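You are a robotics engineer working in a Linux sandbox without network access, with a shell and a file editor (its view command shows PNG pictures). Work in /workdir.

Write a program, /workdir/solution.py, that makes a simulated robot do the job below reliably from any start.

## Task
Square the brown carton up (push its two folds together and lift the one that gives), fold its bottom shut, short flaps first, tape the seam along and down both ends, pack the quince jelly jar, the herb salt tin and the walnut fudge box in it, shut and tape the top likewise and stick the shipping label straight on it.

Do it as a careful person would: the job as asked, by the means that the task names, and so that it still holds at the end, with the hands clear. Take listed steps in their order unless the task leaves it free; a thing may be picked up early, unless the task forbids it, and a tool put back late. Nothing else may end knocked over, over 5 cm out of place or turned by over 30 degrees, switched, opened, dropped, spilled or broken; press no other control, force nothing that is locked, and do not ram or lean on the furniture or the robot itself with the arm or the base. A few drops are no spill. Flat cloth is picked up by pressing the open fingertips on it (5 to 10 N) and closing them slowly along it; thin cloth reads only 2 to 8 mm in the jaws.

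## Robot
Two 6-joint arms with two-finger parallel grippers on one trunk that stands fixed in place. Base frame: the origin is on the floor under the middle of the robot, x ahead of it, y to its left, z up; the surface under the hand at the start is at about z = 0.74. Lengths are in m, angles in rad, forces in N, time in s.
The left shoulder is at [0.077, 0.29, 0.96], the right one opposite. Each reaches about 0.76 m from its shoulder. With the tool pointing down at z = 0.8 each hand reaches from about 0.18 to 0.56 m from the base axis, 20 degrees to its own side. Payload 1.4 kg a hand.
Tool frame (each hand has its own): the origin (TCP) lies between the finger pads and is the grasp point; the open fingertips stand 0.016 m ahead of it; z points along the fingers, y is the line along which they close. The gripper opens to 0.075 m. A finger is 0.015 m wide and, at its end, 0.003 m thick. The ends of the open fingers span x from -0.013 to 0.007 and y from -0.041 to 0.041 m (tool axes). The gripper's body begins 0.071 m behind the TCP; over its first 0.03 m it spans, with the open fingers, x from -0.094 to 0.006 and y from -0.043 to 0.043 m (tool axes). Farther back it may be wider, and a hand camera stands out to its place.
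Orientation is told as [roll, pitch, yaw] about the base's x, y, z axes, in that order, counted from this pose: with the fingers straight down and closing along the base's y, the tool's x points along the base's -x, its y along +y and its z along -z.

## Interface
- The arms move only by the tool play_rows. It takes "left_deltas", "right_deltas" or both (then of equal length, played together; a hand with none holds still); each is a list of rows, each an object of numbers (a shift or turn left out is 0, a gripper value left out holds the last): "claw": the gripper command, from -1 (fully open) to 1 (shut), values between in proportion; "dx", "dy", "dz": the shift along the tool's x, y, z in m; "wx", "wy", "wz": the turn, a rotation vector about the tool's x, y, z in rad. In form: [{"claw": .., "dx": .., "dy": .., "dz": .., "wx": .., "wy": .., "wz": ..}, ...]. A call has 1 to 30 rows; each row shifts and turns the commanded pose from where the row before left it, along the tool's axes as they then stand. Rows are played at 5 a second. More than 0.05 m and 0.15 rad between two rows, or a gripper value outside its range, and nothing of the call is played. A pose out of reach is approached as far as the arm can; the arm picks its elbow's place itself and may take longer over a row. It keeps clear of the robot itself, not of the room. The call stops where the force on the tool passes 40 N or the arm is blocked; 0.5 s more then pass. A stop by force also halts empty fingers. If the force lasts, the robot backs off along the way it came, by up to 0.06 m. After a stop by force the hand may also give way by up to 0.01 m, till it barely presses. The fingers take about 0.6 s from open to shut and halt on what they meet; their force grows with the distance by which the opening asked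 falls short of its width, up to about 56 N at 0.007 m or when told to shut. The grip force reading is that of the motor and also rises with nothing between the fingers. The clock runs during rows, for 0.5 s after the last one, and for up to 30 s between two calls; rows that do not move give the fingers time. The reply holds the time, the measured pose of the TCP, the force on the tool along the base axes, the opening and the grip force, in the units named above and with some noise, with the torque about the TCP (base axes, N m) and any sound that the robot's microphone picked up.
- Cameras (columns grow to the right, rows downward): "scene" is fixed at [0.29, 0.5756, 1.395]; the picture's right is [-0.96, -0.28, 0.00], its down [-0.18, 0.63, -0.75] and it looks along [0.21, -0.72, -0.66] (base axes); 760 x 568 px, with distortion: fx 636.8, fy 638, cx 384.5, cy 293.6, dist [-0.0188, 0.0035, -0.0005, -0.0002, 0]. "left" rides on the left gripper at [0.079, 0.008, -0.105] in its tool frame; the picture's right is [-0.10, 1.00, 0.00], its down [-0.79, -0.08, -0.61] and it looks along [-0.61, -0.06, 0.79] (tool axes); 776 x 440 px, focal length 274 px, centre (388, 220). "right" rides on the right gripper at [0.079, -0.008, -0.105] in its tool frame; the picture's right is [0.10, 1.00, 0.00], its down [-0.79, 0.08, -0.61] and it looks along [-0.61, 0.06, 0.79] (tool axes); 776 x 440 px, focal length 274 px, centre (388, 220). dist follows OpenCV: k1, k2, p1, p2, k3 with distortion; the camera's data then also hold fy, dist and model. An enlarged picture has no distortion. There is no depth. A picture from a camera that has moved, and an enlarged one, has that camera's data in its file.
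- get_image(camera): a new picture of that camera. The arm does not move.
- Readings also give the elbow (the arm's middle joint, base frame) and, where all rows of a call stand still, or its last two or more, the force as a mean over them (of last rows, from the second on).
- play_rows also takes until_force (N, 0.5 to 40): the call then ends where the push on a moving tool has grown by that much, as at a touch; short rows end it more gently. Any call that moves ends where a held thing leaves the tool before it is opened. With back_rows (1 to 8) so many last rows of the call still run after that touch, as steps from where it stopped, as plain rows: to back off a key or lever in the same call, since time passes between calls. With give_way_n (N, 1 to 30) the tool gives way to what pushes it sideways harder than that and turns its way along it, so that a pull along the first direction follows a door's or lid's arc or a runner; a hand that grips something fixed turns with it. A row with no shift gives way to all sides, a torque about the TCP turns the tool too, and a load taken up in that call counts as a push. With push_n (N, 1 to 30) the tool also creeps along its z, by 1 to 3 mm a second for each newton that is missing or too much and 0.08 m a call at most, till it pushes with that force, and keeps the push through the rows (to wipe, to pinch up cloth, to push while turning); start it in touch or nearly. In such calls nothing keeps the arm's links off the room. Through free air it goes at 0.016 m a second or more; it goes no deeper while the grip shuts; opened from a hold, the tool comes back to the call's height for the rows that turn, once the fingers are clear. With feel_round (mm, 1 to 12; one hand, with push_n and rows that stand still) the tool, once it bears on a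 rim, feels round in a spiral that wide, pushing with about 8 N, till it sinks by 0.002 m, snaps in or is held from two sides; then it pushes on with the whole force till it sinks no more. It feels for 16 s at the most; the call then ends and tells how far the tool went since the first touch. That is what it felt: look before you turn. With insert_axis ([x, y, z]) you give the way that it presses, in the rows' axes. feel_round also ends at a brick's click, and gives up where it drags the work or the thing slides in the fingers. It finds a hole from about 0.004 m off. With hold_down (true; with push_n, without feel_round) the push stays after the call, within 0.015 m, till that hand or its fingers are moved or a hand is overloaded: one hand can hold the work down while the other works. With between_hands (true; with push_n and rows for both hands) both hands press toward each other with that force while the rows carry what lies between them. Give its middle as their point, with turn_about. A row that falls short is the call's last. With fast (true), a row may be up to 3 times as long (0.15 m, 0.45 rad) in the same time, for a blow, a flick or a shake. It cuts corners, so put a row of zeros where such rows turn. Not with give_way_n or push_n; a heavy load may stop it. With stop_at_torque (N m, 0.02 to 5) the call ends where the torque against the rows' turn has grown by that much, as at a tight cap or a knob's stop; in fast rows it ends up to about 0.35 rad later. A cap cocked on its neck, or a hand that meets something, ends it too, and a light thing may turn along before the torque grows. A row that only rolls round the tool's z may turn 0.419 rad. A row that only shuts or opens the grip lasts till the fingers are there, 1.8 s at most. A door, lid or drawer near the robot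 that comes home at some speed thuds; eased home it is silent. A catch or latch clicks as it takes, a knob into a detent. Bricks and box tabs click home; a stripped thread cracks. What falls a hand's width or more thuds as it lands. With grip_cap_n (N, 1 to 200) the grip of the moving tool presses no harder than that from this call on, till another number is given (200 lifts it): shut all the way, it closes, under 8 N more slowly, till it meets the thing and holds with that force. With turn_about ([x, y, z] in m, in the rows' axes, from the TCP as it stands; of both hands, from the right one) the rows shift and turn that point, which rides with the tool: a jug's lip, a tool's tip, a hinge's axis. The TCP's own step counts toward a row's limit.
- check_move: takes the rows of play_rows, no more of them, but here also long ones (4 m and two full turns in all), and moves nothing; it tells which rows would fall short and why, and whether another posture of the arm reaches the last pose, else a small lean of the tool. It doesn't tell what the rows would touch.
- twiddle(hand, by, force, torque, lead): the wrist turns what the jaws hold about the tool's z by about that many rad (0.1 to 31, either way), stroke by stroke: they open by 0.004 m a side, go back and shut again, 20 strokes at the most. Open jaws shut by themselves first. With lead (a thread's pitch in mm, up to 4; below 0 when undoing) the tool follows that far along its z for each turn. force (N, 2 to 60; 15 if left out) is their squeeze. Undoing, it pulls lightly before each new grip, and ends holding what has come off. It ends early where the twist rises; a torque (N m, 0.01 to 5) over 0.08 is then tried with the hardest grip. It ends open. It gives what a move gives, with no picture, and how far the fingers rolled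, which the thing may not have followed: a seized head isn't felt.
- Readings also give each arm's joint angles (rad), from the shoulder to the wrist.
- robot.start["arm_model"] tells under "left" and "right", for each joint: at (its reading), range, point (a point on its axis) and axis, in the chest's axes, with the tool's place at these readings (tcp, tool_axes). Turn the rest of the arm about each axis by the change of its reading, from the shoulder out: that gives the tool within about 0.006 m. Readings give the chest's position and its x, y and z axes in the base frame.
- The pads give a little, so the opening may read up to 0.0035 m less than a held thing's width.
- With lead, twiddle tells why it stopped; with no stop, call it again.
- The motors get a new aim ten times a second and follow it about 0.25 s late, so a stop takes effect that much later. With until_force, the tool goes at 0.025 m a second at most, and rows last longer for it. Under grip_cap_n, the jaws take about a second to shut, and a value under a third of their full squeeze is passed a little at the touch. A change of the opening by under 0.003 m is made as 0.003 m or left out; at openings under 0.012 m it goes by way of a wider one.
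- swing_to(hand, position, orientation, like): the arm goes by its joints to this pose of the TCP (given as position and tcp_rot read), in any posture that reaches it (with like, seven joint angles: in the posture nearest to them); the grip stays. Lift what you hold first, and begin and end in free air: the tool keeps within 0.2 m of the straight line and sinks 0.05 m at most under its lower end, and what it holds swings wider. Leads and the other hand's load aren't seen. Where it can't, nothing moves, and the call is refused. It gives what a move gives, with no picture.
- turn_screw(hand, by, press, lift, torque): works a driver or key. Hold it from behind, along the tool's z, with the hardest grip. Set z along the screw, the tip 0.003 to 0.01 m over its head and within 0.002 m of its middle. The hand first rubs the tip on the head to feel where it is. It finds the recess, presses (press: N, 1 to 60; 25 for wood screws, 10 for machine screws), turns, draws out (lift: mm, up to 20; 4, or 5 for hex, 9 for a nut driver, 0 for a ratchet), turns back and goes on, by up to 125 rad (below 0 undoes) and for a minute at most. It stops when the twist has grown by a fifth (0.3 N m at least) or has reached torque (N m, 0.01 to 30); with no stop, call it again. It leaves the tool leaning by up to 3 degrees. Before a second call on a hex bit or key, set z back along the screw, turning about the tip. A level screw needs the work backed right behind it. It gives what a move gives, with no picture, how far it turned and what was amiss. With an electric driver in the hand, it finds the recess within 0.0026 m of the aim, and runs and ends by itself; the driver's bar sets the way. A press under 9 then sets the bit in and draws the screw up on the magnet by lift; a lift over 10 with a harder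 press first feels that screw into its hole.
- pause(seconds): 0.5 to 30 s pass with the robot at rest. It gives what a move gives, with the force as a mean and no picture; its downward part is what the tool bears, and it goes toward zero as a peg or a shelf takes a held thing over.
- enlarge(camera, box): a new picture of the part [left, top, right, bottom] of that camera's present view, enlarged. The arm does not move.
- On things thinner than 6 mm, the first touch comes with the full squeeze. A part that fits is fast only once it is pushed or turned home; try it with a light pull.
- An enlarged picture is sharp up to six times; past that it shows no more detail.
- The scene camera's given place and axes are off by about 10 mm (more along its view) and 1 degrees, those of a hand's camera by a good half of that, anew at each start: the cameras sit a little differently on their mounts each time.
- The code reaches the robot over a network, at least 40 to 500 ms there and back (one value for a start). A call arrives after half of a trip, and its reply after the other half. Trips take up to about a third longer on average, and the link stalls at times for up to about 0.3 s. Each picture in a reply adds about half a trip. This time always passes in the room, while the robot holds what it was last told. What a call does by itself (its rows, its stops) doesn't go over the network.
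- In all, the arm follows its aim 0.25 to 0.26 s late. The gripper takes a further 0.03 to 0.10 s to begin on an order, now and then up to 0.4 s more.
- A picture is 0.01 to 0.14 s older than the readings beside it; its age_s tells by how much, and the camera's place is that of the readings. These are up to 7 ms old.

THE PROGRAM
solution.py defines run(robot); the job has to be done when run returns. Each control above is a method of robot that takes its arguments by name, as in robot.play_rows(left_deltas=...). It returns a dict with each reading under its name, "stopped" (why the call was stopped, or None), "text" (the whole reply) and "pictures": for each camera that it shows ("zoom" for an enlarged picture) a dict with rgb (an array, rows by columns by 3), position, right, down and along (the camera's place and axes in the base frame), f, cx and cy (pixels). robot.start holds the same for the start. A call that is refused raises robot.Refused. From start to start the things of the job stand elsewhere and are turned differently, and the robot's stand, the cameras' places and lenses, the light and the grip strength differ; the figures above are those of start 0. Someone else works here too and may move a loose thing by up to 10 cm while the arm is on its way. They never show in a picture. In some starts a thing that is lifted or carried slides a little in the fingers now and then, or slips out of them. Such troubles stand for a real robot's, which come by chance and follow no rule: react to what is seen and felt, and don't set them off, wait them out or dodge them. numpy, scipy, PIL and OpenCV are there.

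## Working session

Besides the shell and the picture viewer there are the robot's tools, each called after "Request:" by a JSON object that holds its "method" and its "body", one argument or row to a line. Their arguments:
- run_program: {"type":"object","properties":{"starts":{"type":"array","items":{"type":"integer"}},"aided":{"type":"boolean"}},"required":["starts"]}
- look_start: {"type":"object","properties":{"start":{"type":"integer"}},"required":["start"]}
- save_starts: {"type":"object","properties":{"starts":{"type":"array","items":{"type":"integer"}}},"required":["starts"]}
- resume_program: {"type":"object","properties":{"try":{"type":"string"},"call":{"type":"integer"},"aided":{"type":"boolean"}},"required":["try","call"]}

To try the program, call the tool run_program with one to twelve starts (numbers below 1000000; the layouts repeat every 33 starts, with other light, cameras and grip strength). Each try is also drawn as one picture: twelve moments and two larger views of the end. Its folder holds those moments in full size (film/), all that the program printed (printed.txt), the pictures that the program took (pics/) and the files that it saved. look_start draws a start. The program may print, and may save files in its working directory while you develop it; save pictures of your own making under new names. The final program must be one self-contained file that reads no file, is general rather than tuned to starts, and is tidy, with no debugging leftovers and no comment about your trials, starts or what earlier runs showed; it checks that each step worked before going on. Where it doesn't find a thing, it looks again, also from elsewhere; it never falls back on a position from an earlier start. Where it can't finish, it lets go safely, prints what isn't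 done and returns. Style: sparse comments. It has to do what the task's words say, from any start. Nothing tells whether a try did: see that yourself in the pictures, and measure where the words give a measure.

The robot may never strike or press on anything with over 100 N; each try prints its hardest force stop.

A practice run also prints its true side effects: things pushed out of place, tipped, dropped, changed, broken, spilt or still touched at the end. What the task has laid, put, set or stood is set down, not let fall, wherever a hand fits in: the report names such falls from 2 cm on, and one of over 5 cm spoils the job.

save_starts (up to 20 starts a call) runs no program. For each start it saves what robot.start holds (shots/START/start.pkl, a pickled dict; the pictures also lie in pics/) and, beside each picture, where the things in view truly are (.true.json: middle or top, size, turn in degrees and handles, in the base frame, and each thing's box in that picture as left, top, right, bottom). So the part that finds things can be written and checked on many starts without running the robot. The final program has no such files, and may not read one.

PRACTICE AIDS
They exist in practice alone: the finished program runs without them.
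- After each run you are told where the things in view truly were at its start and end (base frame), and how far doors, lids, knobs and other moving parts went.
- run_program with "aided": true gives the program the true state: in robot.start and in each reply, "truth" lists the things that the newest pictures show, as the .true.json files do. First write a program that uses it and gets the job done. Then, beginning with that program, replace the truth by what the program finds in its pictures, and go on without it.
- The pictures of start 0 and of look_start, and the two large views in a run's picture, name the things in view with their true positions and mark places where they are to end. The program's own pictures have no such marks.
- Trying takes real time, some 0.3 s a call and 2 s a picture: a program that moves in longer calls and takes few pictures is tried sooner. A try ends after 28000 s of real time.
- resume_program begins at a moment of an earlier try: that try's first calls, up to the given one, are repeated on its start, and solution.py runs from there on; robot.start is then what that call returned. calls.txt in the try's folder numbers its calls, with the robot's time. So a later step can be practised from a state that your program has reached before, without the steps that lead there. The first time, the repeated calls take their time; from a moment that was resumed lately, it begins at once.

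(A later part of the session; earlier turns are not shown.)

```bash
cd /workdir; cat runs/090_start115/log.txt | cut -c1-220 | head -120
```

```text
  cal 0.48 0.24 [-0.6  1.7 -1.  -2.7 -2.1 -3.9] [  3   2   3  -2 -13] [-0.4  0.4  0.3 -1.1 -1.7  0.6] [ -3  -2   5  -3 -11] flat [ 501 -199] -99.0 off [-3 -1] 0.3
  found box [1 1] jar [2 0] tin [3 2] gun [-3  1] label [2 1] table [ 281 -878] 2.0 1.2599999999999998 5
MARK s0 call 45
  low r swing the tape gun round: m=0.49 z=[ 0.21 -0.15 -0.97]
[51 116s] reach_gun gun at [ 548 -523] moved [9 9] err [ 0.3 -1.8] 0.3 tilt 0 1
[53 118s] pick_up gun at [ 547 -525] moved [-1 -2] err [-0.7 -3.4] 0.3 tilt 0 1
[62 132s] put_down gun at [ 321 -518] moved [1 2] err [1.2 1. ] -0.7 tilt 0 1
MARK s1 call 62
[64 138s] pick_up jar at [446  19] moved [0 0] err [1.7 0.5] 0.0 tilt 0 1
[73 150s] pick_up jar at [405 128] moved [-41 109] err [ 36.1 173. ] 0.0 tilt 90 2
[75 154s] pick_up jar at [403 126] moved [-2 -2] err [ 34.  170.6] 0.0 tilt 90 1
[81 165s] pick_up jar at [412 136] moved [ 9 10] err [ 42.7 180.3] 0.0 tilt 90 1
  TEXT 83 stopped in row 1 (left hand): the held thing left the tool; the commanded pose is now the measured one
[98 197s] HITCH the jar is not to be seen
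[99 197s] (HITCH the jar is not to be seen) [ 491 -271  746] yaw=-98 up=-0.00 wall=2.0  l:[-326 -137  115] e=[ 0 -1 -1] r:[ 379 -183   79] e=[2 1 2]
Starting afresh, since the jar is not to be seen.
[110 213s] persist [ 491 -271  746] yaw=-98 up=-0.00 wall=2.0  | err=[-0.9  0.4 -0.2] rot=[-0.1  0.  -0.5] wall+0.0  slr:0.58/1.0 
[114 220s] slide_flat? [ 491 -271  746] yaw=-98 up=-0.00 wall=2.0  | err=[-2.5  2.8 -0.2] rot=[-0.1 -0.1  0.8] wall+0.0  slr:0.63/1.3 
[121 228s] (squeezed) [ 493 -253  746] yaw=-98 up=0.00 wall=2.0  l:[-71 -10  13] e=[24 -6  3] r:[256  -4   4] e=[-16  -1  -1]
[123 231s] (slid) [ 501 -219  746] yaw=-93 up=-0.00 wall=2.0  l:[-56 -19  26] e=[32  4 15] r:[256  -4   4] e=[-21  -7  -2]
[128 234s] slide_flat [ 501 -219  746] yaw=-93 up=0.00 wall=2.0  | err=[-1.  -1.  -0.2] rot=[-0.1  0.1 -0.3] wall+0.0  slr:0.54/1.3 
[132 239s] open_up? [ 501 -219  746] yaw=-93 up=0.00 wall=2.0  | err=[-1.2  0.6 -0.2] rot=[-0.1  0.  -0.4] wall+0.0  slr:0.93/1.1 
[137 244s] (pin -0.1270 0.0001) [ 501 -219  746] yaw=-93 up=0.00 wall=2.0  l:[  24 -127    4] e=[3 1 0] r:[252 -79  35] e=[-6 -5 -5]
[144 253s] (touch) [ 502 -219  746] yaw=-93 up=0.00 wall=2.0  l:[  24 -125    5] e=[3 3 2] r:[251 -73   9] e=[4 3 4]
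[146 255s] (18 0.0047 0.0074) [ 505 -211  763] yaw=-92 up=-0.00 wall=15.6  l:[  24 -126    5] e=[-1  6  1] r:[246 -73  41] e=[ 3  7 -3]
[148 257s] (36 0.0057 0.0118) [ 506 -201  783] yaw=-92 up=0.02 wall=31.5  l:[  24 -126    7] e=[-2  6  1] r:[230 -72  77] e=[10  7 -2]
[150 259s] (58 0.0075 0.0168) [ 507 -183  800] yaw=-92 up=0.02 wall=50.0  l:[  25 -125    7] e=[-3  8  1] r:[200 -73 112] e=[17  7  1]
[152 262s] (eased) [ 507 -207  762] yaw=-92 up=-0.00 wall=14.8  l:[  25 -126    5] e=[-3  8  1] r:[275 -86  51] e=[-4 -2 -4]
[155 265s] (unpinned) [ 508 -208  762] yaw=-92 up=0.00 wall=14.8  l:[  27 -160   43] e=[1 2 3] r:[274 -88  52] e=[-3 -2 -3]
[159 270s] open_up [ 508 -208  762] yaw=-92 up=0.00 wall=14.8  | err=[-0.7  4.1 -3.5] rot=[-0.   0.  -0.4] wall-2.7  slr:0.62/1.8 
MARK half call 159
[159 270s] HITCH the flat carton lies out of reach
[160 270s] (HITCH the flat carton lies out of reach) [ 508 -208  762] yaw=-92 up=0.00 wall=14.8  l:[-390 -291  378] e=[1 0 3] r:[242 -91  68] e=[-2 -2 -3]
Starting afresh, since the flat carton lies out of reach.
[171 290s] persist [ 508 -208  762] yaw=-92 up=0.00 wall=14.8  | err=[-0.  -0.6 -1.4] rot=[-0.   0.  -0.2] wall-0.9 fb-6 slr:0.62/1.6 
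[171 290s] HITCH the flat carton lies out of reach
[172 290s] (HITCH the flat carton lies out of reach) [ 508 -208  762] yaw=-92 up=0.00 wall=14.8  l:[-390 -291  377] e=[2 0 2] r:[ 127 -261  333] e=[ 0  1 -1]
Starting afresh, since the flat carton lies out of reach.
[183 306s] persist [ 508 -208  762] yaw=-92 up=0.00 wall=14.8  | err=[-0.4 -1.2 -1.1] rot=[-0.   0.  -0.2] wall-0.7  slr:0.60/1.6 
[183 306s] HITCH the flat carton lies out of reach
[184 306s] (HITCH the flat carton lies out of reach) [ 508 -208  762] yaw=-92 up=0.00 wall=14.8  l:[-391 -291  378] e=[0 0 3] r:[ 127 -260  334] e=[0 1 0]
Starting afresh, since the flat carton lies out of reach.
[195 323s] persist [ 508 -207  762] yaw=-92 up=0.00 wall=14.8  | err=[-0.2 -0.2 -1.7] rot=[-0.   0.  -0.2] wall-1.2 fb-6 slr:0.62/1.6 
[195 323s] HITCH the flat carton lies out of reach
[196 323s] (HITCH the flat carton lies out of reach) [ 508 -207  762] yaw=-92 up=0.00 wall=14.8  l:[-391 -290  378] e=[1 1 3] r:[ 126 -258  333] e=[-1  3 -2]
Starting afresh, since the flat carton lies out of reach.
[207 339s] persist [ 508 -207  762] yaw=-92 up=0.00 wall=14.8  | err=[-0.2 -0.7 -1.7] rot=[-0.   0.  -0.2] wall-1.2 fb-7 slr:0.63/1.5 
[207 339s] HITCH the flat carton lies out of reach
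[208 339s] (HITCH the flat carton lies out of reach) [ 508 -207  762] yaw=-92 up=0.00 wall=14.8  l:[-393 -290  379] e=[-1  1  4] r:[ 126 -259  334] e=[-1  2  0]
Starting afresh, since the flat carton lies out of reach.
[219 355s] persist [ 508 -208  762] yaw=-92 up=0.00 wall=14.8  | err=[-0.3 -0.8 -1.4] rot=[-0.   0.  -0.2] wall-1.0 fb-7 slr:0.61/1.6 
[219 355s] HITCH the flat carton lies out of reach
[220 355s] (HITCH the flat carton lies out of reach) [ 508 -208  762] yaw=-92 up=0.00 wall=14.8  l:[-392 -291  379] e=[0 1 4] r:[ 125 -260  335] e=[-2  1  0]
Starting afresh, since the flat carton lies out of reach.
[231 371s] persist [ 508 -207  762] yaw=-92 up=0.00 wall=14.8  | err=[-0.4 -1.2 -1.3] rot=[-0.   0.  -0.2] wall-0.9  slr:0.62/1.6 
[231 371s] HITCH the flat carton lies out of reach
[232 371s] (HITCH the flat carton lies out of reach) [ 508 -207  762] yaw=-92 up=0.00 wall=14.8  l:[-390 -291  379] e=[2 0 5] r:[ 125 -260  332] e=[-2  2 -2]
Starting afresh, since the flat carton lies out of reach.
[243 387s] persist [ 508 -207  762] yaw=-92 up=0.00 wall=14.8  | err=[-0.3 -0.3 -1.6] rot=[-0.   0.  -0.2] wall-1.1  slr:0.63/1.5 
[243 387s] HITCH the flat carton lies out of reach
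[244 387s] (HITCH the flat carton lies out of reach) [ 508 -207  762] yaw=-92 up=0.00 wall=14.8  l:[-391 -292  378] e=[ 1 -1  4] r:[ 127 -258  335] e=[0 3 0]
Starting afresh, since the flat carton lies out of reach.
[255 403s] persist [ 508 -207  762] yaw=-92 up=0.00 wall=14.8  | err=[-0.4 -0.6 -1.5] rot=[-0.   0.  -0.2] wall-1.0  slr:0.60/1.6 
[255 403s] HITCH the flat carton lies out of reach
[256 403s] (HITCH the flat carton lies out of reach) [ 508 -207  762] yaw=-92 up=0.00 wall=14.8  l:[-390 -293  378] e=[ 1 -2  4] r:[ 126 -259  332] e=[-1  2 -2]
Starting afresh, since the flat carton lies out of reach.
[267 419s] persist [ 508 -207  762] yaw=-92 up=0.00 wall=14.8  | err=[-0.5 -0.9 -1.4] rot=[-0.   0.  -0.3] wall-1.0  slr:0.62/1.5 
[267 419s] HITCH the flat carton lies out of reach
[268 419s] (HITCH the flat carton lies out of reach) [ 508 -207  762] yaw=-92 up=0.00 wall=14.8  l:[-389 -291  380] e=[2 0 5] r:[ 125 -258  334] e=[-2  3  0]
Starting afresh, since the flat carton lies out of reach.
[279 435s] persist [ 508 -207  762] yaw=-92 up=0.00 wall=14.8  | err=[-0.5 -1.  -1.4] rot=[-0.   0.  -0.2] wall-0.9  slr:0.62/1.5 
[279 435s] HITCH the flat carton lies out of reach
[280 435s] (HITCH the flat carton lies out of reach) [ 508 -207  762] yaw=-92 up=0.00 wall=14.8  l:[-389 -292  380] e=[ 3 -1  5] r:[ 125 -259  333] e=[-2  3 -2]
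Starting afresh, since the flat carton lies out of reach.
[291 451s] persist [ 508 -208  762] yaw=-92 up=0.00 wall=14.8  | err=[-0.3 -0.9 -1.4] rot=[-0.   0.  -0.3] wall-0.9 fb-6 slr:0.61/1.6 
[291 451s] HITCH the flat carton lies out of reach
[292 451s] (HITCH the flat carton lies out of reach) [ 508 -208  762] yaw=-92 up=0.00 wall=14.8  l:[-390 -291  380] e=[2 1 5] r:[ 126 -259  335] e=[-1  2  1]
Starting afresh, since the flat carton lies out of reach.
  SHORT 295 move let_be left hand out of reach, approached as far as the arm can
  TEXT 295 left hand out of reach, approached as far as the arm can: row 6 (row 6: joint 4 at its end (1 is at the shoulder); short by 0.003 m and 0.0 rad)
[303 467s] persist [ 508 -207  762] yaw=-92 up=0.00 wall=14.8  | err=[-0.5 -0.7 -1.5] rot=[-0.   0.  -0.3] wall-1.0  slr:0.60/1.5 
[303 467s] HITCH the flat carton lies out of reach
[304 467s] (HITCH the flat carton lies out of reach) [ 508 -207  762] yaw=-92 up=0.00 wall=14.8  l:[-390 -290  378] e=[1 1 4] r:[ 126 -258  335] e=[-1  3  1]
Starting afresh, since the flat carton lies out of reach.
[315 483s] persist [ 508 -207  762] yaw=-92 up=0.00 wall=14.8  | err=[-0.6 -1.3 -1.1] rot=[-0.   0.  -0.3] wall-0.7  slr:0.60/1.6 
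[315 483s] HITCH the flat carton lies out of reach
[316 483s] (HITCH the flat carton lies out of reach) [ 508 -207  762] yaw=-92 up=0.00 wall=14.8  l:[-389 -290  380] e=[3 1 5] r:[ 124 -258  335] e=[-3  3  1]
Starting afresh, since the flat carton lies out of reach.
[327 500s] persist [ 508 -207  762] yaw=-92 up=0.00 wall=14.8  | err=[-0.4 -0.4 -1.6] rot=[-0.   0.  -0.2] wall-1.1  slr:0.64/1.5 
FAILED 2 the flat carton lies out of reach
```

```bash
cd /workdir; cat src/h_carton.py
```

```text
# ---------------------------------------------------------------- squaring up and moving the carton

SPOT = {False: (0.439, -0.176, rad(135)), True: (0.485, -0.203, rad(133))}
SQUARED, TURNED = (0.42, -0.156, rad(124)), (0.425, -0.18, rad(112))
PAD = np.array([.003, -OPEN / 2, .011])
EDGE = EY * (CREASE['front'] + FLAP)
SPLAY = rad(-18)


def beyond_tips(width):
    points = hand_points(width)
    return points[points[:, 2] < -0.012]


def touch_options(point, R, *turns):
    options, cost = variants(R, *turns)
    return pose(options, -options @ point), cost


def on_fold(angle, out=0.0, up=0.0):
    """Where a pad lies on the right wall, next to the fold that gives, in the carton's frame."""
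    lean = rad(np.interp(angle, [50, 100], [40, 22]))
    W = Carton(np.eye(4), rad(angle)).wall('right')[0]
    point = apply(W, [np.interp(angle, [15, 50], [.1415, .1285]), -.072, -CARD]) + [out, 0, up]
    return pose(axes([-np.sin(lean), 0, -np.cos(lean)], -EY), point)


def on_strip(y, z):
    return shift([.022, y, z])


@cache
def pin_options():
    """Ways to pin the lower flap with which the upper one swings past the hand, and their costs."""
    pins, cost = touch_options(TIP, axes([.4, .7, -1], -EX), (EX, 4), ([0, .85, .53], 18), (EZ, 12))
    P = apply(on_strip(-.123, .004) @ pins, beyond_tips(0))
    flaps = [Carton(np.eye(4), rad(angle)).solids()[str(BACK)] for angle in range(20, 75, 2)]
    free = np.min([distance(flap, P) for flap in flaps], (0, 2)) > 0.0035
    return pins[free], cost[free]


def plan_opening(rig, C):
    """How the left hand pins the lower flap and the right one lifts the fold, and the merit of that."""
    solids, (pins, cost) = rig.solids(without=rig.movable), pin_options()
    strip, push = C @ on_strip(-.117, .004), C[:3, :3] @ [0, 2, -8]
    stages = [(strip, solids, push), (C @ on_strip(-.145, .03), solids)]
    k, merit = rig['left'].best_of(pins, stages, beyond_tips(0), cost)
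    if merit < 0.1:
        return None, None, merit
    solids.update(rig['left'].solids(strip @ pins[k], 0, push))
    pads, cost = touch_options(PAD, np.eye(3), (EY, 55), (EZ, 14), (EX, 7))
    stages = [(C @ on_fold(*p), solids) for p in ((2, .01, .035), (2, .014), (18,), (50,), (48, .02, .04), (103,))]
    j, other = rig['right'].best_of(pads, stages, beyond_tips(OPEN), cost)
    return pins[k], pads[j], min(merit, other)


def plan_slide(rig, C, D):
    """The two hands' poses against the flat carton's folds, in its frame, and their merit."""
    holds, merit = {}, 1
    for hand, x in (('left', -.111), ('right', .256)):
        options, cost = touch_options(TIP, axes([-SIDE[hand] * .25, 0, -1], -EY), (EY, 10), (EX, 45), (EZ, 20))
        stages = [(T @ shift([x + SIDE[hand] * .008, 0, up]), rig.solids(None, rig.movable, flat=Carton(T, FLAT).solids()))
                  for T, up in ((C, .04), (C, 0), (D, 0))]
        k, own = rig[hand].best_of(options, stages, beyond_tips(0), cost, 0.015)
        holds[hand], merit = shift([x, 0, .002]) @ options[k], min(merit, own)
    return holds, merit


def flat_goal(rig):
    """The nearest place for the flat carton at which it can be opened and stood up."""
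    C = rig.carton.frame
    x, y, turn = grid(np.arange(-2, 5) * .025, np.arange(-4, 2) * .03, rad([-30, -20, -10, 0, 10, 20]))
    costs = np.hypot(np.hypot(x, y), turn * 0.25) * 3
    rim = shell([-.11, -.127, .005], [.255, .127, .005], .03)
    best = (-9, None)
    for k in np.argsort(costs):
        D = shift([x[k], y[k], 0]) @ C @ shift(EX * .07) @ pose(rz(turn[k])) @ shift(-EX * .07)
        worth = 0.6 if costs[k] else 1
        if best[0] >= min(worth - costs[k], 0.35):
            break
        if costs[k] and (rig.on_table(apply(D, [[.022, -.14, 0], [.26, -.072, 0]])).min() < 0.005 or
                         rig.room(apply(D, rim), rig.movable).min() < 0.02):
            continue
        merit = plan_opening(rig, D)[2]
        if merit > max(0.1, best[0] + costs[k]):
            merit = min(merit, plan_standing(rig, Carton(D, rad(45)))[0], plan_slide(rig, C, D)[1] if costs[k] else 1)
        if merit > 0.1:
            best = max(best, (min(merit, worth) - costs[k], D), key=lambda pair: pair[0])
    need(best[1] is not None, 'the flat carton lies out of reach')
    return best[1]


def slide_flat(rig, D):
    C = rig.carton.frame
    holds, merit = plan_slide(rig, C, D)
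    need(merit > 0.1, 'the flat carton cannot be slid')

    def both(T, out=0.0, up=0.0):
        return {hand: T @ shift([SIDE[hand] * out, 0, up]) @ holds[hand] for hand in HANDS}

    def squeeze(T, force, down):
        return {hand: T[:3, :3] @ [-SIDE[hand] * force, 0, -down] for hand in HANDS}

    rig.travel(**both(C, .01, .04), jaws=dict.fromkeys(HANDS, 0))
    C = rig.confirm(0.015).frame
    rig.settle(*HANDS)
    rig.expect(*(Carton(D, angle) for angle in sorted({FLAT, rig.carton.angle})))
    rig.move(**both(C, .01), step=.015, pushes=squeeze(C, 0, 1.5))
    for hand in HANDS:
        holds[hand] = raised(holds[hand], rig[hand].now()[2, 3] - rig[hand].aim[2, 3])
    rig.move(**both(C), step=.005, pushes=squeeze(C, 3.5, 1.5))
    rig.press(**squeeze(C, 3.5, 0))  # pressed down, the fingertips would jam on the table
    rig.debug('squeezed')
    rig.move(**both(D, 0, .001), step=.01, turn=.03, pushes=squeeze(D, 3.5, 0))
    rig.debug('slid')
    rig.move(**both(D, .01), step=.01, pushes=squeeze(D, 0, 0))
    rig.move(**both(D, .01, .05))
    rig.review()


def pin_flap(rig, c, pin):
    """Sets the left fingertips on the strip of the lower flap that the upper one leaves bare."""
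    C, ajar = c.frame, c.angle > rad(5)
    y, too_far, lowest = -.121 if ajar else -.127, 0.0, 0.0035
    for _ in range(8):
        rig.move(left=C @ on_strip(y - .008, .02) @ pin, pushes={'left': 0 * EZ}, step=.015)
        rig.move(left=[C @ on_strip(y - .001, .011) @ pin, C @ on_strip(y, .004) @ pin], step=.005)
        rig.press(left=C[:3, :3] @ [0, 1, -3])
        T = rig['left'].now()
        miss = 0 if ajar else short_of_flap(rig.view('left'), C, apply(T, FINGER_ENDS.mean(0))) - 0.0034
        rig.debug(f'pin {y:.4f} {miss:.4f}')
        height = apply(inv(C) @ T, TIP)[2]
        lowest = min(lowest, height)
        if height > lowest + 0.0055:  # on top of the upper flap
            too_far, y = y, y - np.clip(-0.7 * miss, 0.002, 0.01)
        elif abs(miss) < 0.002 or (miss < 0.0042 and too_far - y < 0.0026):
            rig.press(left=C[:3, :3] @ [0, 3, -8])
            return
        else:
            y = min(y + np.clip(0.7 * miss, -0.008, 0.008), too_far - 0.002 if miss < 0.0042 else 0)
    raise Failed('the lower flap cannot be pinned')


def open_up(rig):
    """Pins the lower flap, pushes the right fold toward the left one and lifts it till the walls give."""
    c, first = rig.carton, np.degrees(rig.carton.angle)
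    pin, pad, merit = plan_opening(rig, c.frame)
    need(merit > 0.1, 'the flat carton lies out of reach')
    rig['right'].point = PAD
    rig.travel(left=c.frame @ on_strip(-.145, .035) @ pin, right=c.frame @ on_fold(first, .01, .035) @ pad,
               jaws={'left': 0, 'right': OPEN})
    C = rig.confirm(0.015).frame
    pin_flap(rig, rig.carton, pin)
    pinned_at = rig['left'].now()

    def fold(places, step, push=(0, 0, 0)):
        rig.move(right=[C @ on_fold(*np.atleast_1d(place)) @ pad for place in places], step=step, turn=.1,
                 pushes={'right': C[:3, :3] @ push})

    rig.expect(*(Carton(C, angle) for angle in (rad(45), FLAT, rad(10), rad(25))))
    fold([(first, .016, .015)], .01)
    rig.settle('right')
    fold([(first, .014)], .01, (0, 0, -2.5 * (first < 5)))
    fold([(first, .002)], .005, (-3.5, -.7, -2))
    rig.debug('touch')
    angle = first
    for last in [stop for stop in (18, 36, 58, 103) if stop > first + 5]:
        fold(np.arange(angle + 1, last + 1), *((.008, (-4, -.8, 1)) if angle == first else (.02, (-1.5, -.7, 0))))
        rig.debug(f"{last} {gap(rig['left'].now(), pinned_at)[0]:.4f} {gap(rig['right'].now(), rig['right'].aim)[0]:.4f}")
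        angle = last
        held = gap(rig['left'].now(), pinned_at)[0] < 0.01 and gap(rig['right'].now(), rig['right'].aim)[0] < 0.016
        if not held:
            break
    rest = 48 if held and angle > 90 else first
    fold([*((t, .004) for t in np.linspace(angle * 0.92, rest, 7)), (rest, .025, .01), (rest, .025, .05)], .025)
    rig.debug('eased')
    rig.press(left=0 * EZ)
    rig.move(left=C @ on_strip(-.155, .04) @ pin)
    rig.debug('unpinned')
    rig['right'].point = TIP
    rig.believe(rig.outcomes[0])
    rig.travel(left=REST['left'])
    rig.review()


def slanted(slant, side):
    """The tool's axes with the jaws astride a flap, coming in over its free edge at a slant."""
    z = np.c_[np.sin(rad(slant)), -np.cos(rad(slant)), 0 * slant]
    y = side[:, None] * EZ
    return np.stack([np.cross(y, z), y, z], -1)


def pinches(slants, places, depth):
    """Ways to take a flap by its faces, in the flap's frame, with the slant and the place of each."""
    slant, place, side = grid(slants, places, (-1, 1))
    tips = np.c_[place, 0 * place + FLAP - depth, 0 * place]
    holds = pose(slanted(slant, side), tips) @ shift(-TIP)
    card = apply(inv(holds), shell([-.1, 0, 0], [.1, FLAP, 0], .01))
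    free = np.min([distance(solid, card) for solid in palm_solids(np.eye(4), -.066)], (0, 2)) > 0.006
    return holds[free], slant[free], place[free]


def pinched(rig, *hands):
    need(min(rig[hand].width for hand in hands) > 0.0008, 'a flap is not between the fingers')


def tilted(E, degrees):
    """The carton's frame when it is tilted about the far edge of its lowest flap, which lies at E."""
    return E @ pose(rx(-rad(degrees))) @ shift(-EDGE)


def astride(F, degrees, aside):
    """A flap's frame, tipped outward about its free edge and shifted to its outer side."""
    return F @ shift(EY * FLAP) @ pose(rx(-rad(degrees))) @ shift([0, -FLAP, -aside])


def rising(c, lift, askew):
    """The states of the half-open carton on its way from lying to standing at the work spot."""
    goal = standing(*np.add(SPOT[False], [0, 0, rad(askew)]), c.angle)
    first, last = c.frame @ shift(EDGE), goal.frame @ shift(EDGE) @ pose(rx(np.pi / 2))
    way = [(0, 34, 0, .5), (.05, 38, .6, 1), (.25, 45, 1, 1), (.5, 52, 1, 1), (.75, 62, 1, 1), (1, 72, .5, 1),
           (1, 78, 0, .5), (1, 90, 0, .1)]
    return [c.but(tilted(raised(between(first, last, t), up * lift), tilt), flaps={BACK: SPLAY * hanging})
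            for t, tilt, up, hanging in way]


def before_flap(c, pitch):
    return shift(EZ * .015 - c.frame[:3, 1] * .035) @ astride(c.flap(*BACK), pitch, .022)


def plan_standing(rig, c, askews=(0,)):
    """The merit of the right hand's best hold on the upper long flap, that hold, its pitch, and the carton's way."""
    holds, slant, place = pinches(range(-56, 57, 8), (-.06, -.03, 0, .03, .06), 0.035)
    around, best = rig.solids(without=rig.movable), (-9, None, None, None)
    for askew, lift, pitch in zip(*grid(askews, (.03, .06, .09), (40, 52))):
        way, extra = rising(c, lift, askew), lift + 0.005 * (pitch + askew) - 0.23
        stages = [(T, {**around, **s.solids([BACK])})
                  for T, s in ((before_flap(c, pitch), c), *((s.flap(*BACK), s) for s in way))]
        k, merit = rig['right'].best_of(holds, stages, hand_points(.02), abs(place) * 2 + abs(slant) * .002)
        merit = min(merit, rig.room(np.vstack([s.points() for s in way]), rig.movable).min() / 0.025)
        best = max(best, (merit - extra, holds[k], pitch, way), key=lambda plan: plan[0])
        if merit > 0.7:
            break
    return best


def stand_up(rig):
    """The right hand takes the half-open carton by its upper long flap and stands it bottom up."""
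    c = rig.carton
    merit, H, pitch, way = plan_standing(rig, c, (0, 20, 40))
    need(merit > -0.1, 'the right hand finds no way to stand the carton up')
    A = astride(c.flap(*BACK), pitch, .022) @ H
    rig.travel(right=before_flap(c, pitch) @ H, jaws={'right': OPEN})
    rig.confirm()
    rig.expect(way[-1], c)
    rig.move(right=A, step=.015)
    skews = np.linspace(pitch, 0, 7)
    widths = 0.035 * np.sin(rad(skews)) + 0.004
    path = [astride(c.but(tilted(c.frame @ shift(EDGE), .7 * (pitch - skew))).flap(*BACK, -rad(.3 * (pitch - skew))),
                    skew, (width - 0.004) / 2) @ H for skew, width in zip(skews, widths)]
    rig.play({'right': [between(A, path[0], .5), path[0], path[0], *path, path[-1], path[-1]]},
             {'right': [widths[0] + .004] * 3 + [*widths[1:-1], 0]})
    pinched(rig, 'right')
    poses = [s.flap(*BACK) @ H for s in way]
    for part in (poses[1:6], poses[6:]):
        rig.move(right=part, step=.022)
    rig.settle('right', tries=1)
    rig.debug('stood')
    rig.grip('right', [.01, .03, .05], 5)
    rig.debug('let go')
    rig.move(right=raised(poses[-1], 0.012) @ shift(-EZ * 0.06))
    rig.review()


def square_up(rig, most=152):
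    """Both hands take a long flap and push the two sharp folds together, past square, so that it stays square."""
    c, flaps = rig.carton, {'right': BACK, 'left': FRONT}
    holds, slant, place = pinches(range(-48, 49, 8), (-.06, -.03, 0, .03, .06), 0.035)

    def sheared(angle, up=0.006):
        s = standing(*SQUARED, rad(angle))
        return s.but(raised(s.frame, up), flaps=dict.fromkeys(flaps.values(), SPLAY))

    states = [c.but(raised(c.frame, 0.006), flaps=dict.fromkeys(flaps.values(), SPLAY)), sheared(95), sheared(most)]
    H = {}
    for hand, flap in flaps.items():
        stages = []
        for s, out in ((states[0], .04), *((s, 0) for s in states)):
            other = rig['right'].solids(s.flap(*BACK) @ H['right'], .02) if H else {}
            stages.append((s.flap(*flap) @ shift(EY * out), {**rig.solids(carton=s.solids([flap])), **other}))
        H[hand] = holds[rig[hand].select('square the carton', holds, stages, hand_points(.02),
                                         abs(place) * 2 + abs(slant) * .002)]

    def both(states):
        return {hand: [s.flap(*flap) @ H[hand] for s in states] for hand, flap in flaps.items()}

    A = {hand: astride(c.flap(*flap), np.degrees(c.flaps.get(flap, 0) - SPLAY), 0) @ H[hand]
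         for hand, flap in flaps.items()}
    rig.travel(**{hand: T @ shift(-EZ * .055) for hand, T in A.items()}, jaws=dict.fromkeys(HANDS, .06))
    rig.confirm(0.012)
    rig.expect(standing(*SQUARED, rad(88)).folded(-6, -6))
    rig.move(**A, step=.02)
    rig.together(both([states[0].but(c.frame)]), jaws=dict.fromkeys(HANDS, 0))
    rig.press(2, left=0 * EZ)
    pinched(rig, *HANDS)
    rig.together(both([states[0], *map(sheared, np.linspace(np.degrees(c.angle) + 10, most, 11))]), .02)
    rig.call('pause', seconds=4)
    rig.debug('sheared')
    rig.together(both([*map(sheared, np.linspace(most, 88, 6)), sheared(88, 0)]), .02)
    rig.play({hand: [rig[hand].aim] * 3 for hand in HANDS}, dict.fromkeys(HANDS, .05))
    rig.move(**{hand: raised(rig[hand].aim, .012) @ shift(-EZ * .075) for hand in HANDS})
    rig.review()


def turn_over(rig):
    """Two fingertips lift the carton by its ends and roll it toward its heavy, shut side."""
    c, lid = rig.carton, rig.carton.lid()
    first = lid[2, 2] > 0.5
    pivot = apply(lid, [0, 0, -.079])
    start, end = planar(*pivot[:2], heading(lid[:3, 0]), pivot[2]), planar(*TURNED, .821)
    top = .9 if first else .865
    way = [(0, pivot[2], 0, 0), (.15, (pivot[2] + top) / 2 + .005, 10, 10), (.5, top, 36, 36), (1, top - .01, 65, 65),
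           (1, end[2, 3], 65, 90)]
    frames = [between(start, end, t) for t, *_ in way]
    frames = [raised(P, z - P[2, 3]) for P, (_, z, *_) in zip(frames, way)]
    H = {}
    for hand in HANDS:
        inward = EX * SIDE[hand]
        F = shift(-inward * (LONG / 2 + CARD))
        stages = [(start @ shift(-inward * .02) @ F, rig.solids())]
        for P, (*_, turn, roll) in zip(frames, way):
            T = P @ pose(rx(rad(turn))) @ F
            body = c.but(P @ pose(rx(rad(roll))) @ inv(start) @ c.frame).solids()
            stages.append((T, rig.solids(carton=body), P[:3, :3] @ inward * 7))
        H[hand] = F @ rig[hand].choose('turn the carton over', stages,
                                       lambda R: 0.3 * np.abs(np.arccos(R[..., 2] @ inward) - rad(55)))

    def both(P, turn, out=0.0):
        return {hand: P @ pose(rx(rad(turn)), -EX * SIDE[hand] * out) @ H[hand] for hand in HANDS}

    def squeeze(P, force, up=0.0):
        return {hand: P[:3, 0] * SIDE[hand] * force + EZ * up for hand in HANDS}

    rig.travel(**both(start, 0, .02), jaws=dict.fromkeys(HANDS, 0))
    rig.confirm()
    on_side, shut = (c.but(end @ pose(rx(rad(roll))) @ inv(start) @ c.frame) for roll in (90 * first, 0))
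    rig.expect(standing(*TURNED, upright=True), on_side.resting(), shut.resting())
    rig.move(**both(start, 0, .004), step=.01)
    rig.settle(*HANDS)
    rig.move(**both(start, 0), step=.005, pushes=squeeze(start, 7))
    for P, (*_, turn, roll) in zip(frames[1:], way[1:]):
        rig.together(both(P, turn), .015, .09, pushes=squeeze(P, 7, .6 * (roll < 90)))
        rig.debug(f'turn {roll}')
    rig.press(**squeeze(end, 0))
    rig.move(**both(end, 65, .03), step=.012)
    rig.things['carton'] = {**rig.outcomes[0].solids(), 'side': box(end, [-.11, -.11, -.1], [.11, .11, .075])}
    rig.travel(**REST)
    rig.review()


def turned_over(rig):
    """Whether the carton stands upright. Its outline is the same either way up, so the tape has to tell."""
    c = rig.carton
    if abs(c.frame[2, 1]) > 0.7:
        place = (*c.middle()[:2], heading(c.frame[:3, 0]), c.angle)
        bottom_up = standing(*place).folded(90, 90, 90)
        cover = tape_cover(rig.views, bottom_up.lid(), np.arange(-.08, .081, .01))
        if np.isfinite(cover) and c.upright() == (cover > 0.5):
            rig.believe(bottom_up if cover > 0.5 else standing(*place, True))
    return rig.carton.upright()


def at_spot(c, spot, within=0.014, degrees=4.5):
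    x, y, yaw = spot
    return np.linalg.norm(c.middle()[:2] - [x, y]) < within and abs(wrap(heading(c.frame[:3, 0]) - yaw)) < rad(degrees)


def lead(rig, flaps, way):
    """A hand takes one of these upright flaps from above, and by it leads the carton through the given states."""
    c, plans = rig.carton, []
    holds, slant, place = pinches(range(-80, 81, 8), (-.07, -.04, -.02, 0, .02, .04, .07), .03)
    cost = abs(slant) * .003 + abs(place) * 3
    for hand, flap in (('right', BACK), ('right', FRONT), ('left', FRONT), ('left', BACK)):
        if flap in flaps:
            stages = [(raised(s.flap(*flap), up), rig.solids(carton=s.solids([flap])))
                      for s, up in ((c, .045), *((s, 0) for s in (c, *way)), (way[-1], .045))]
            k, merit = rig[hand].best_of(holds, stages, hand_points(.04), cost)
            plans.append((min(merit, 0.4), hand, [s.flap(*flap) @ holds[k] for s in (c, *way)]))
    merit, hand, path = max(plans, key=lambda plan: plan[0])
    need(merit > 0.1, 'no hand finds a way to take the carton by a flap')
    rig.travel(**{other_of(hand): REST[other_of(hand)]})
    rig.travel(**{hand: raised(path[0], 0.045)}, jaws={hand: 0.05})
    rig.confirm(0.012)
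    rig.expect(way[-1])
    rig.move(**{hand: path[0]}, step=0.02)
    rig.settle(hand)
    rig.grip(hand, [.03, .015, .005, 0], 5)
    pinched(rig, hand)
    rig.move(**{hand: path[1:]}, step=0.015, turn=0.07)
    rig.settle(hand)
    rig.grip(hand, 0.04, 4)
    rig.move(**{hand: raised(path[-1], 0.045)})
    rig.review()


def shift_carton(rig, spot):
    c = rig.carton
    goal = standing(*spot, c.angle, c.upright()).frame
    lead(rig, (FRONT, BACK), [c.but(raised(between(c.frame, goal, t), 0.003 * (t < 1))) for t in (.2, .8, 1)])


def splay(rig, flap):
    """Bends a long flap outward, off the way of the short ones."""
    lead(rig, [flap], [rig.carton.but(flaps={flap: rad(angle)}) for angle in (-12, -24, -6)])
```

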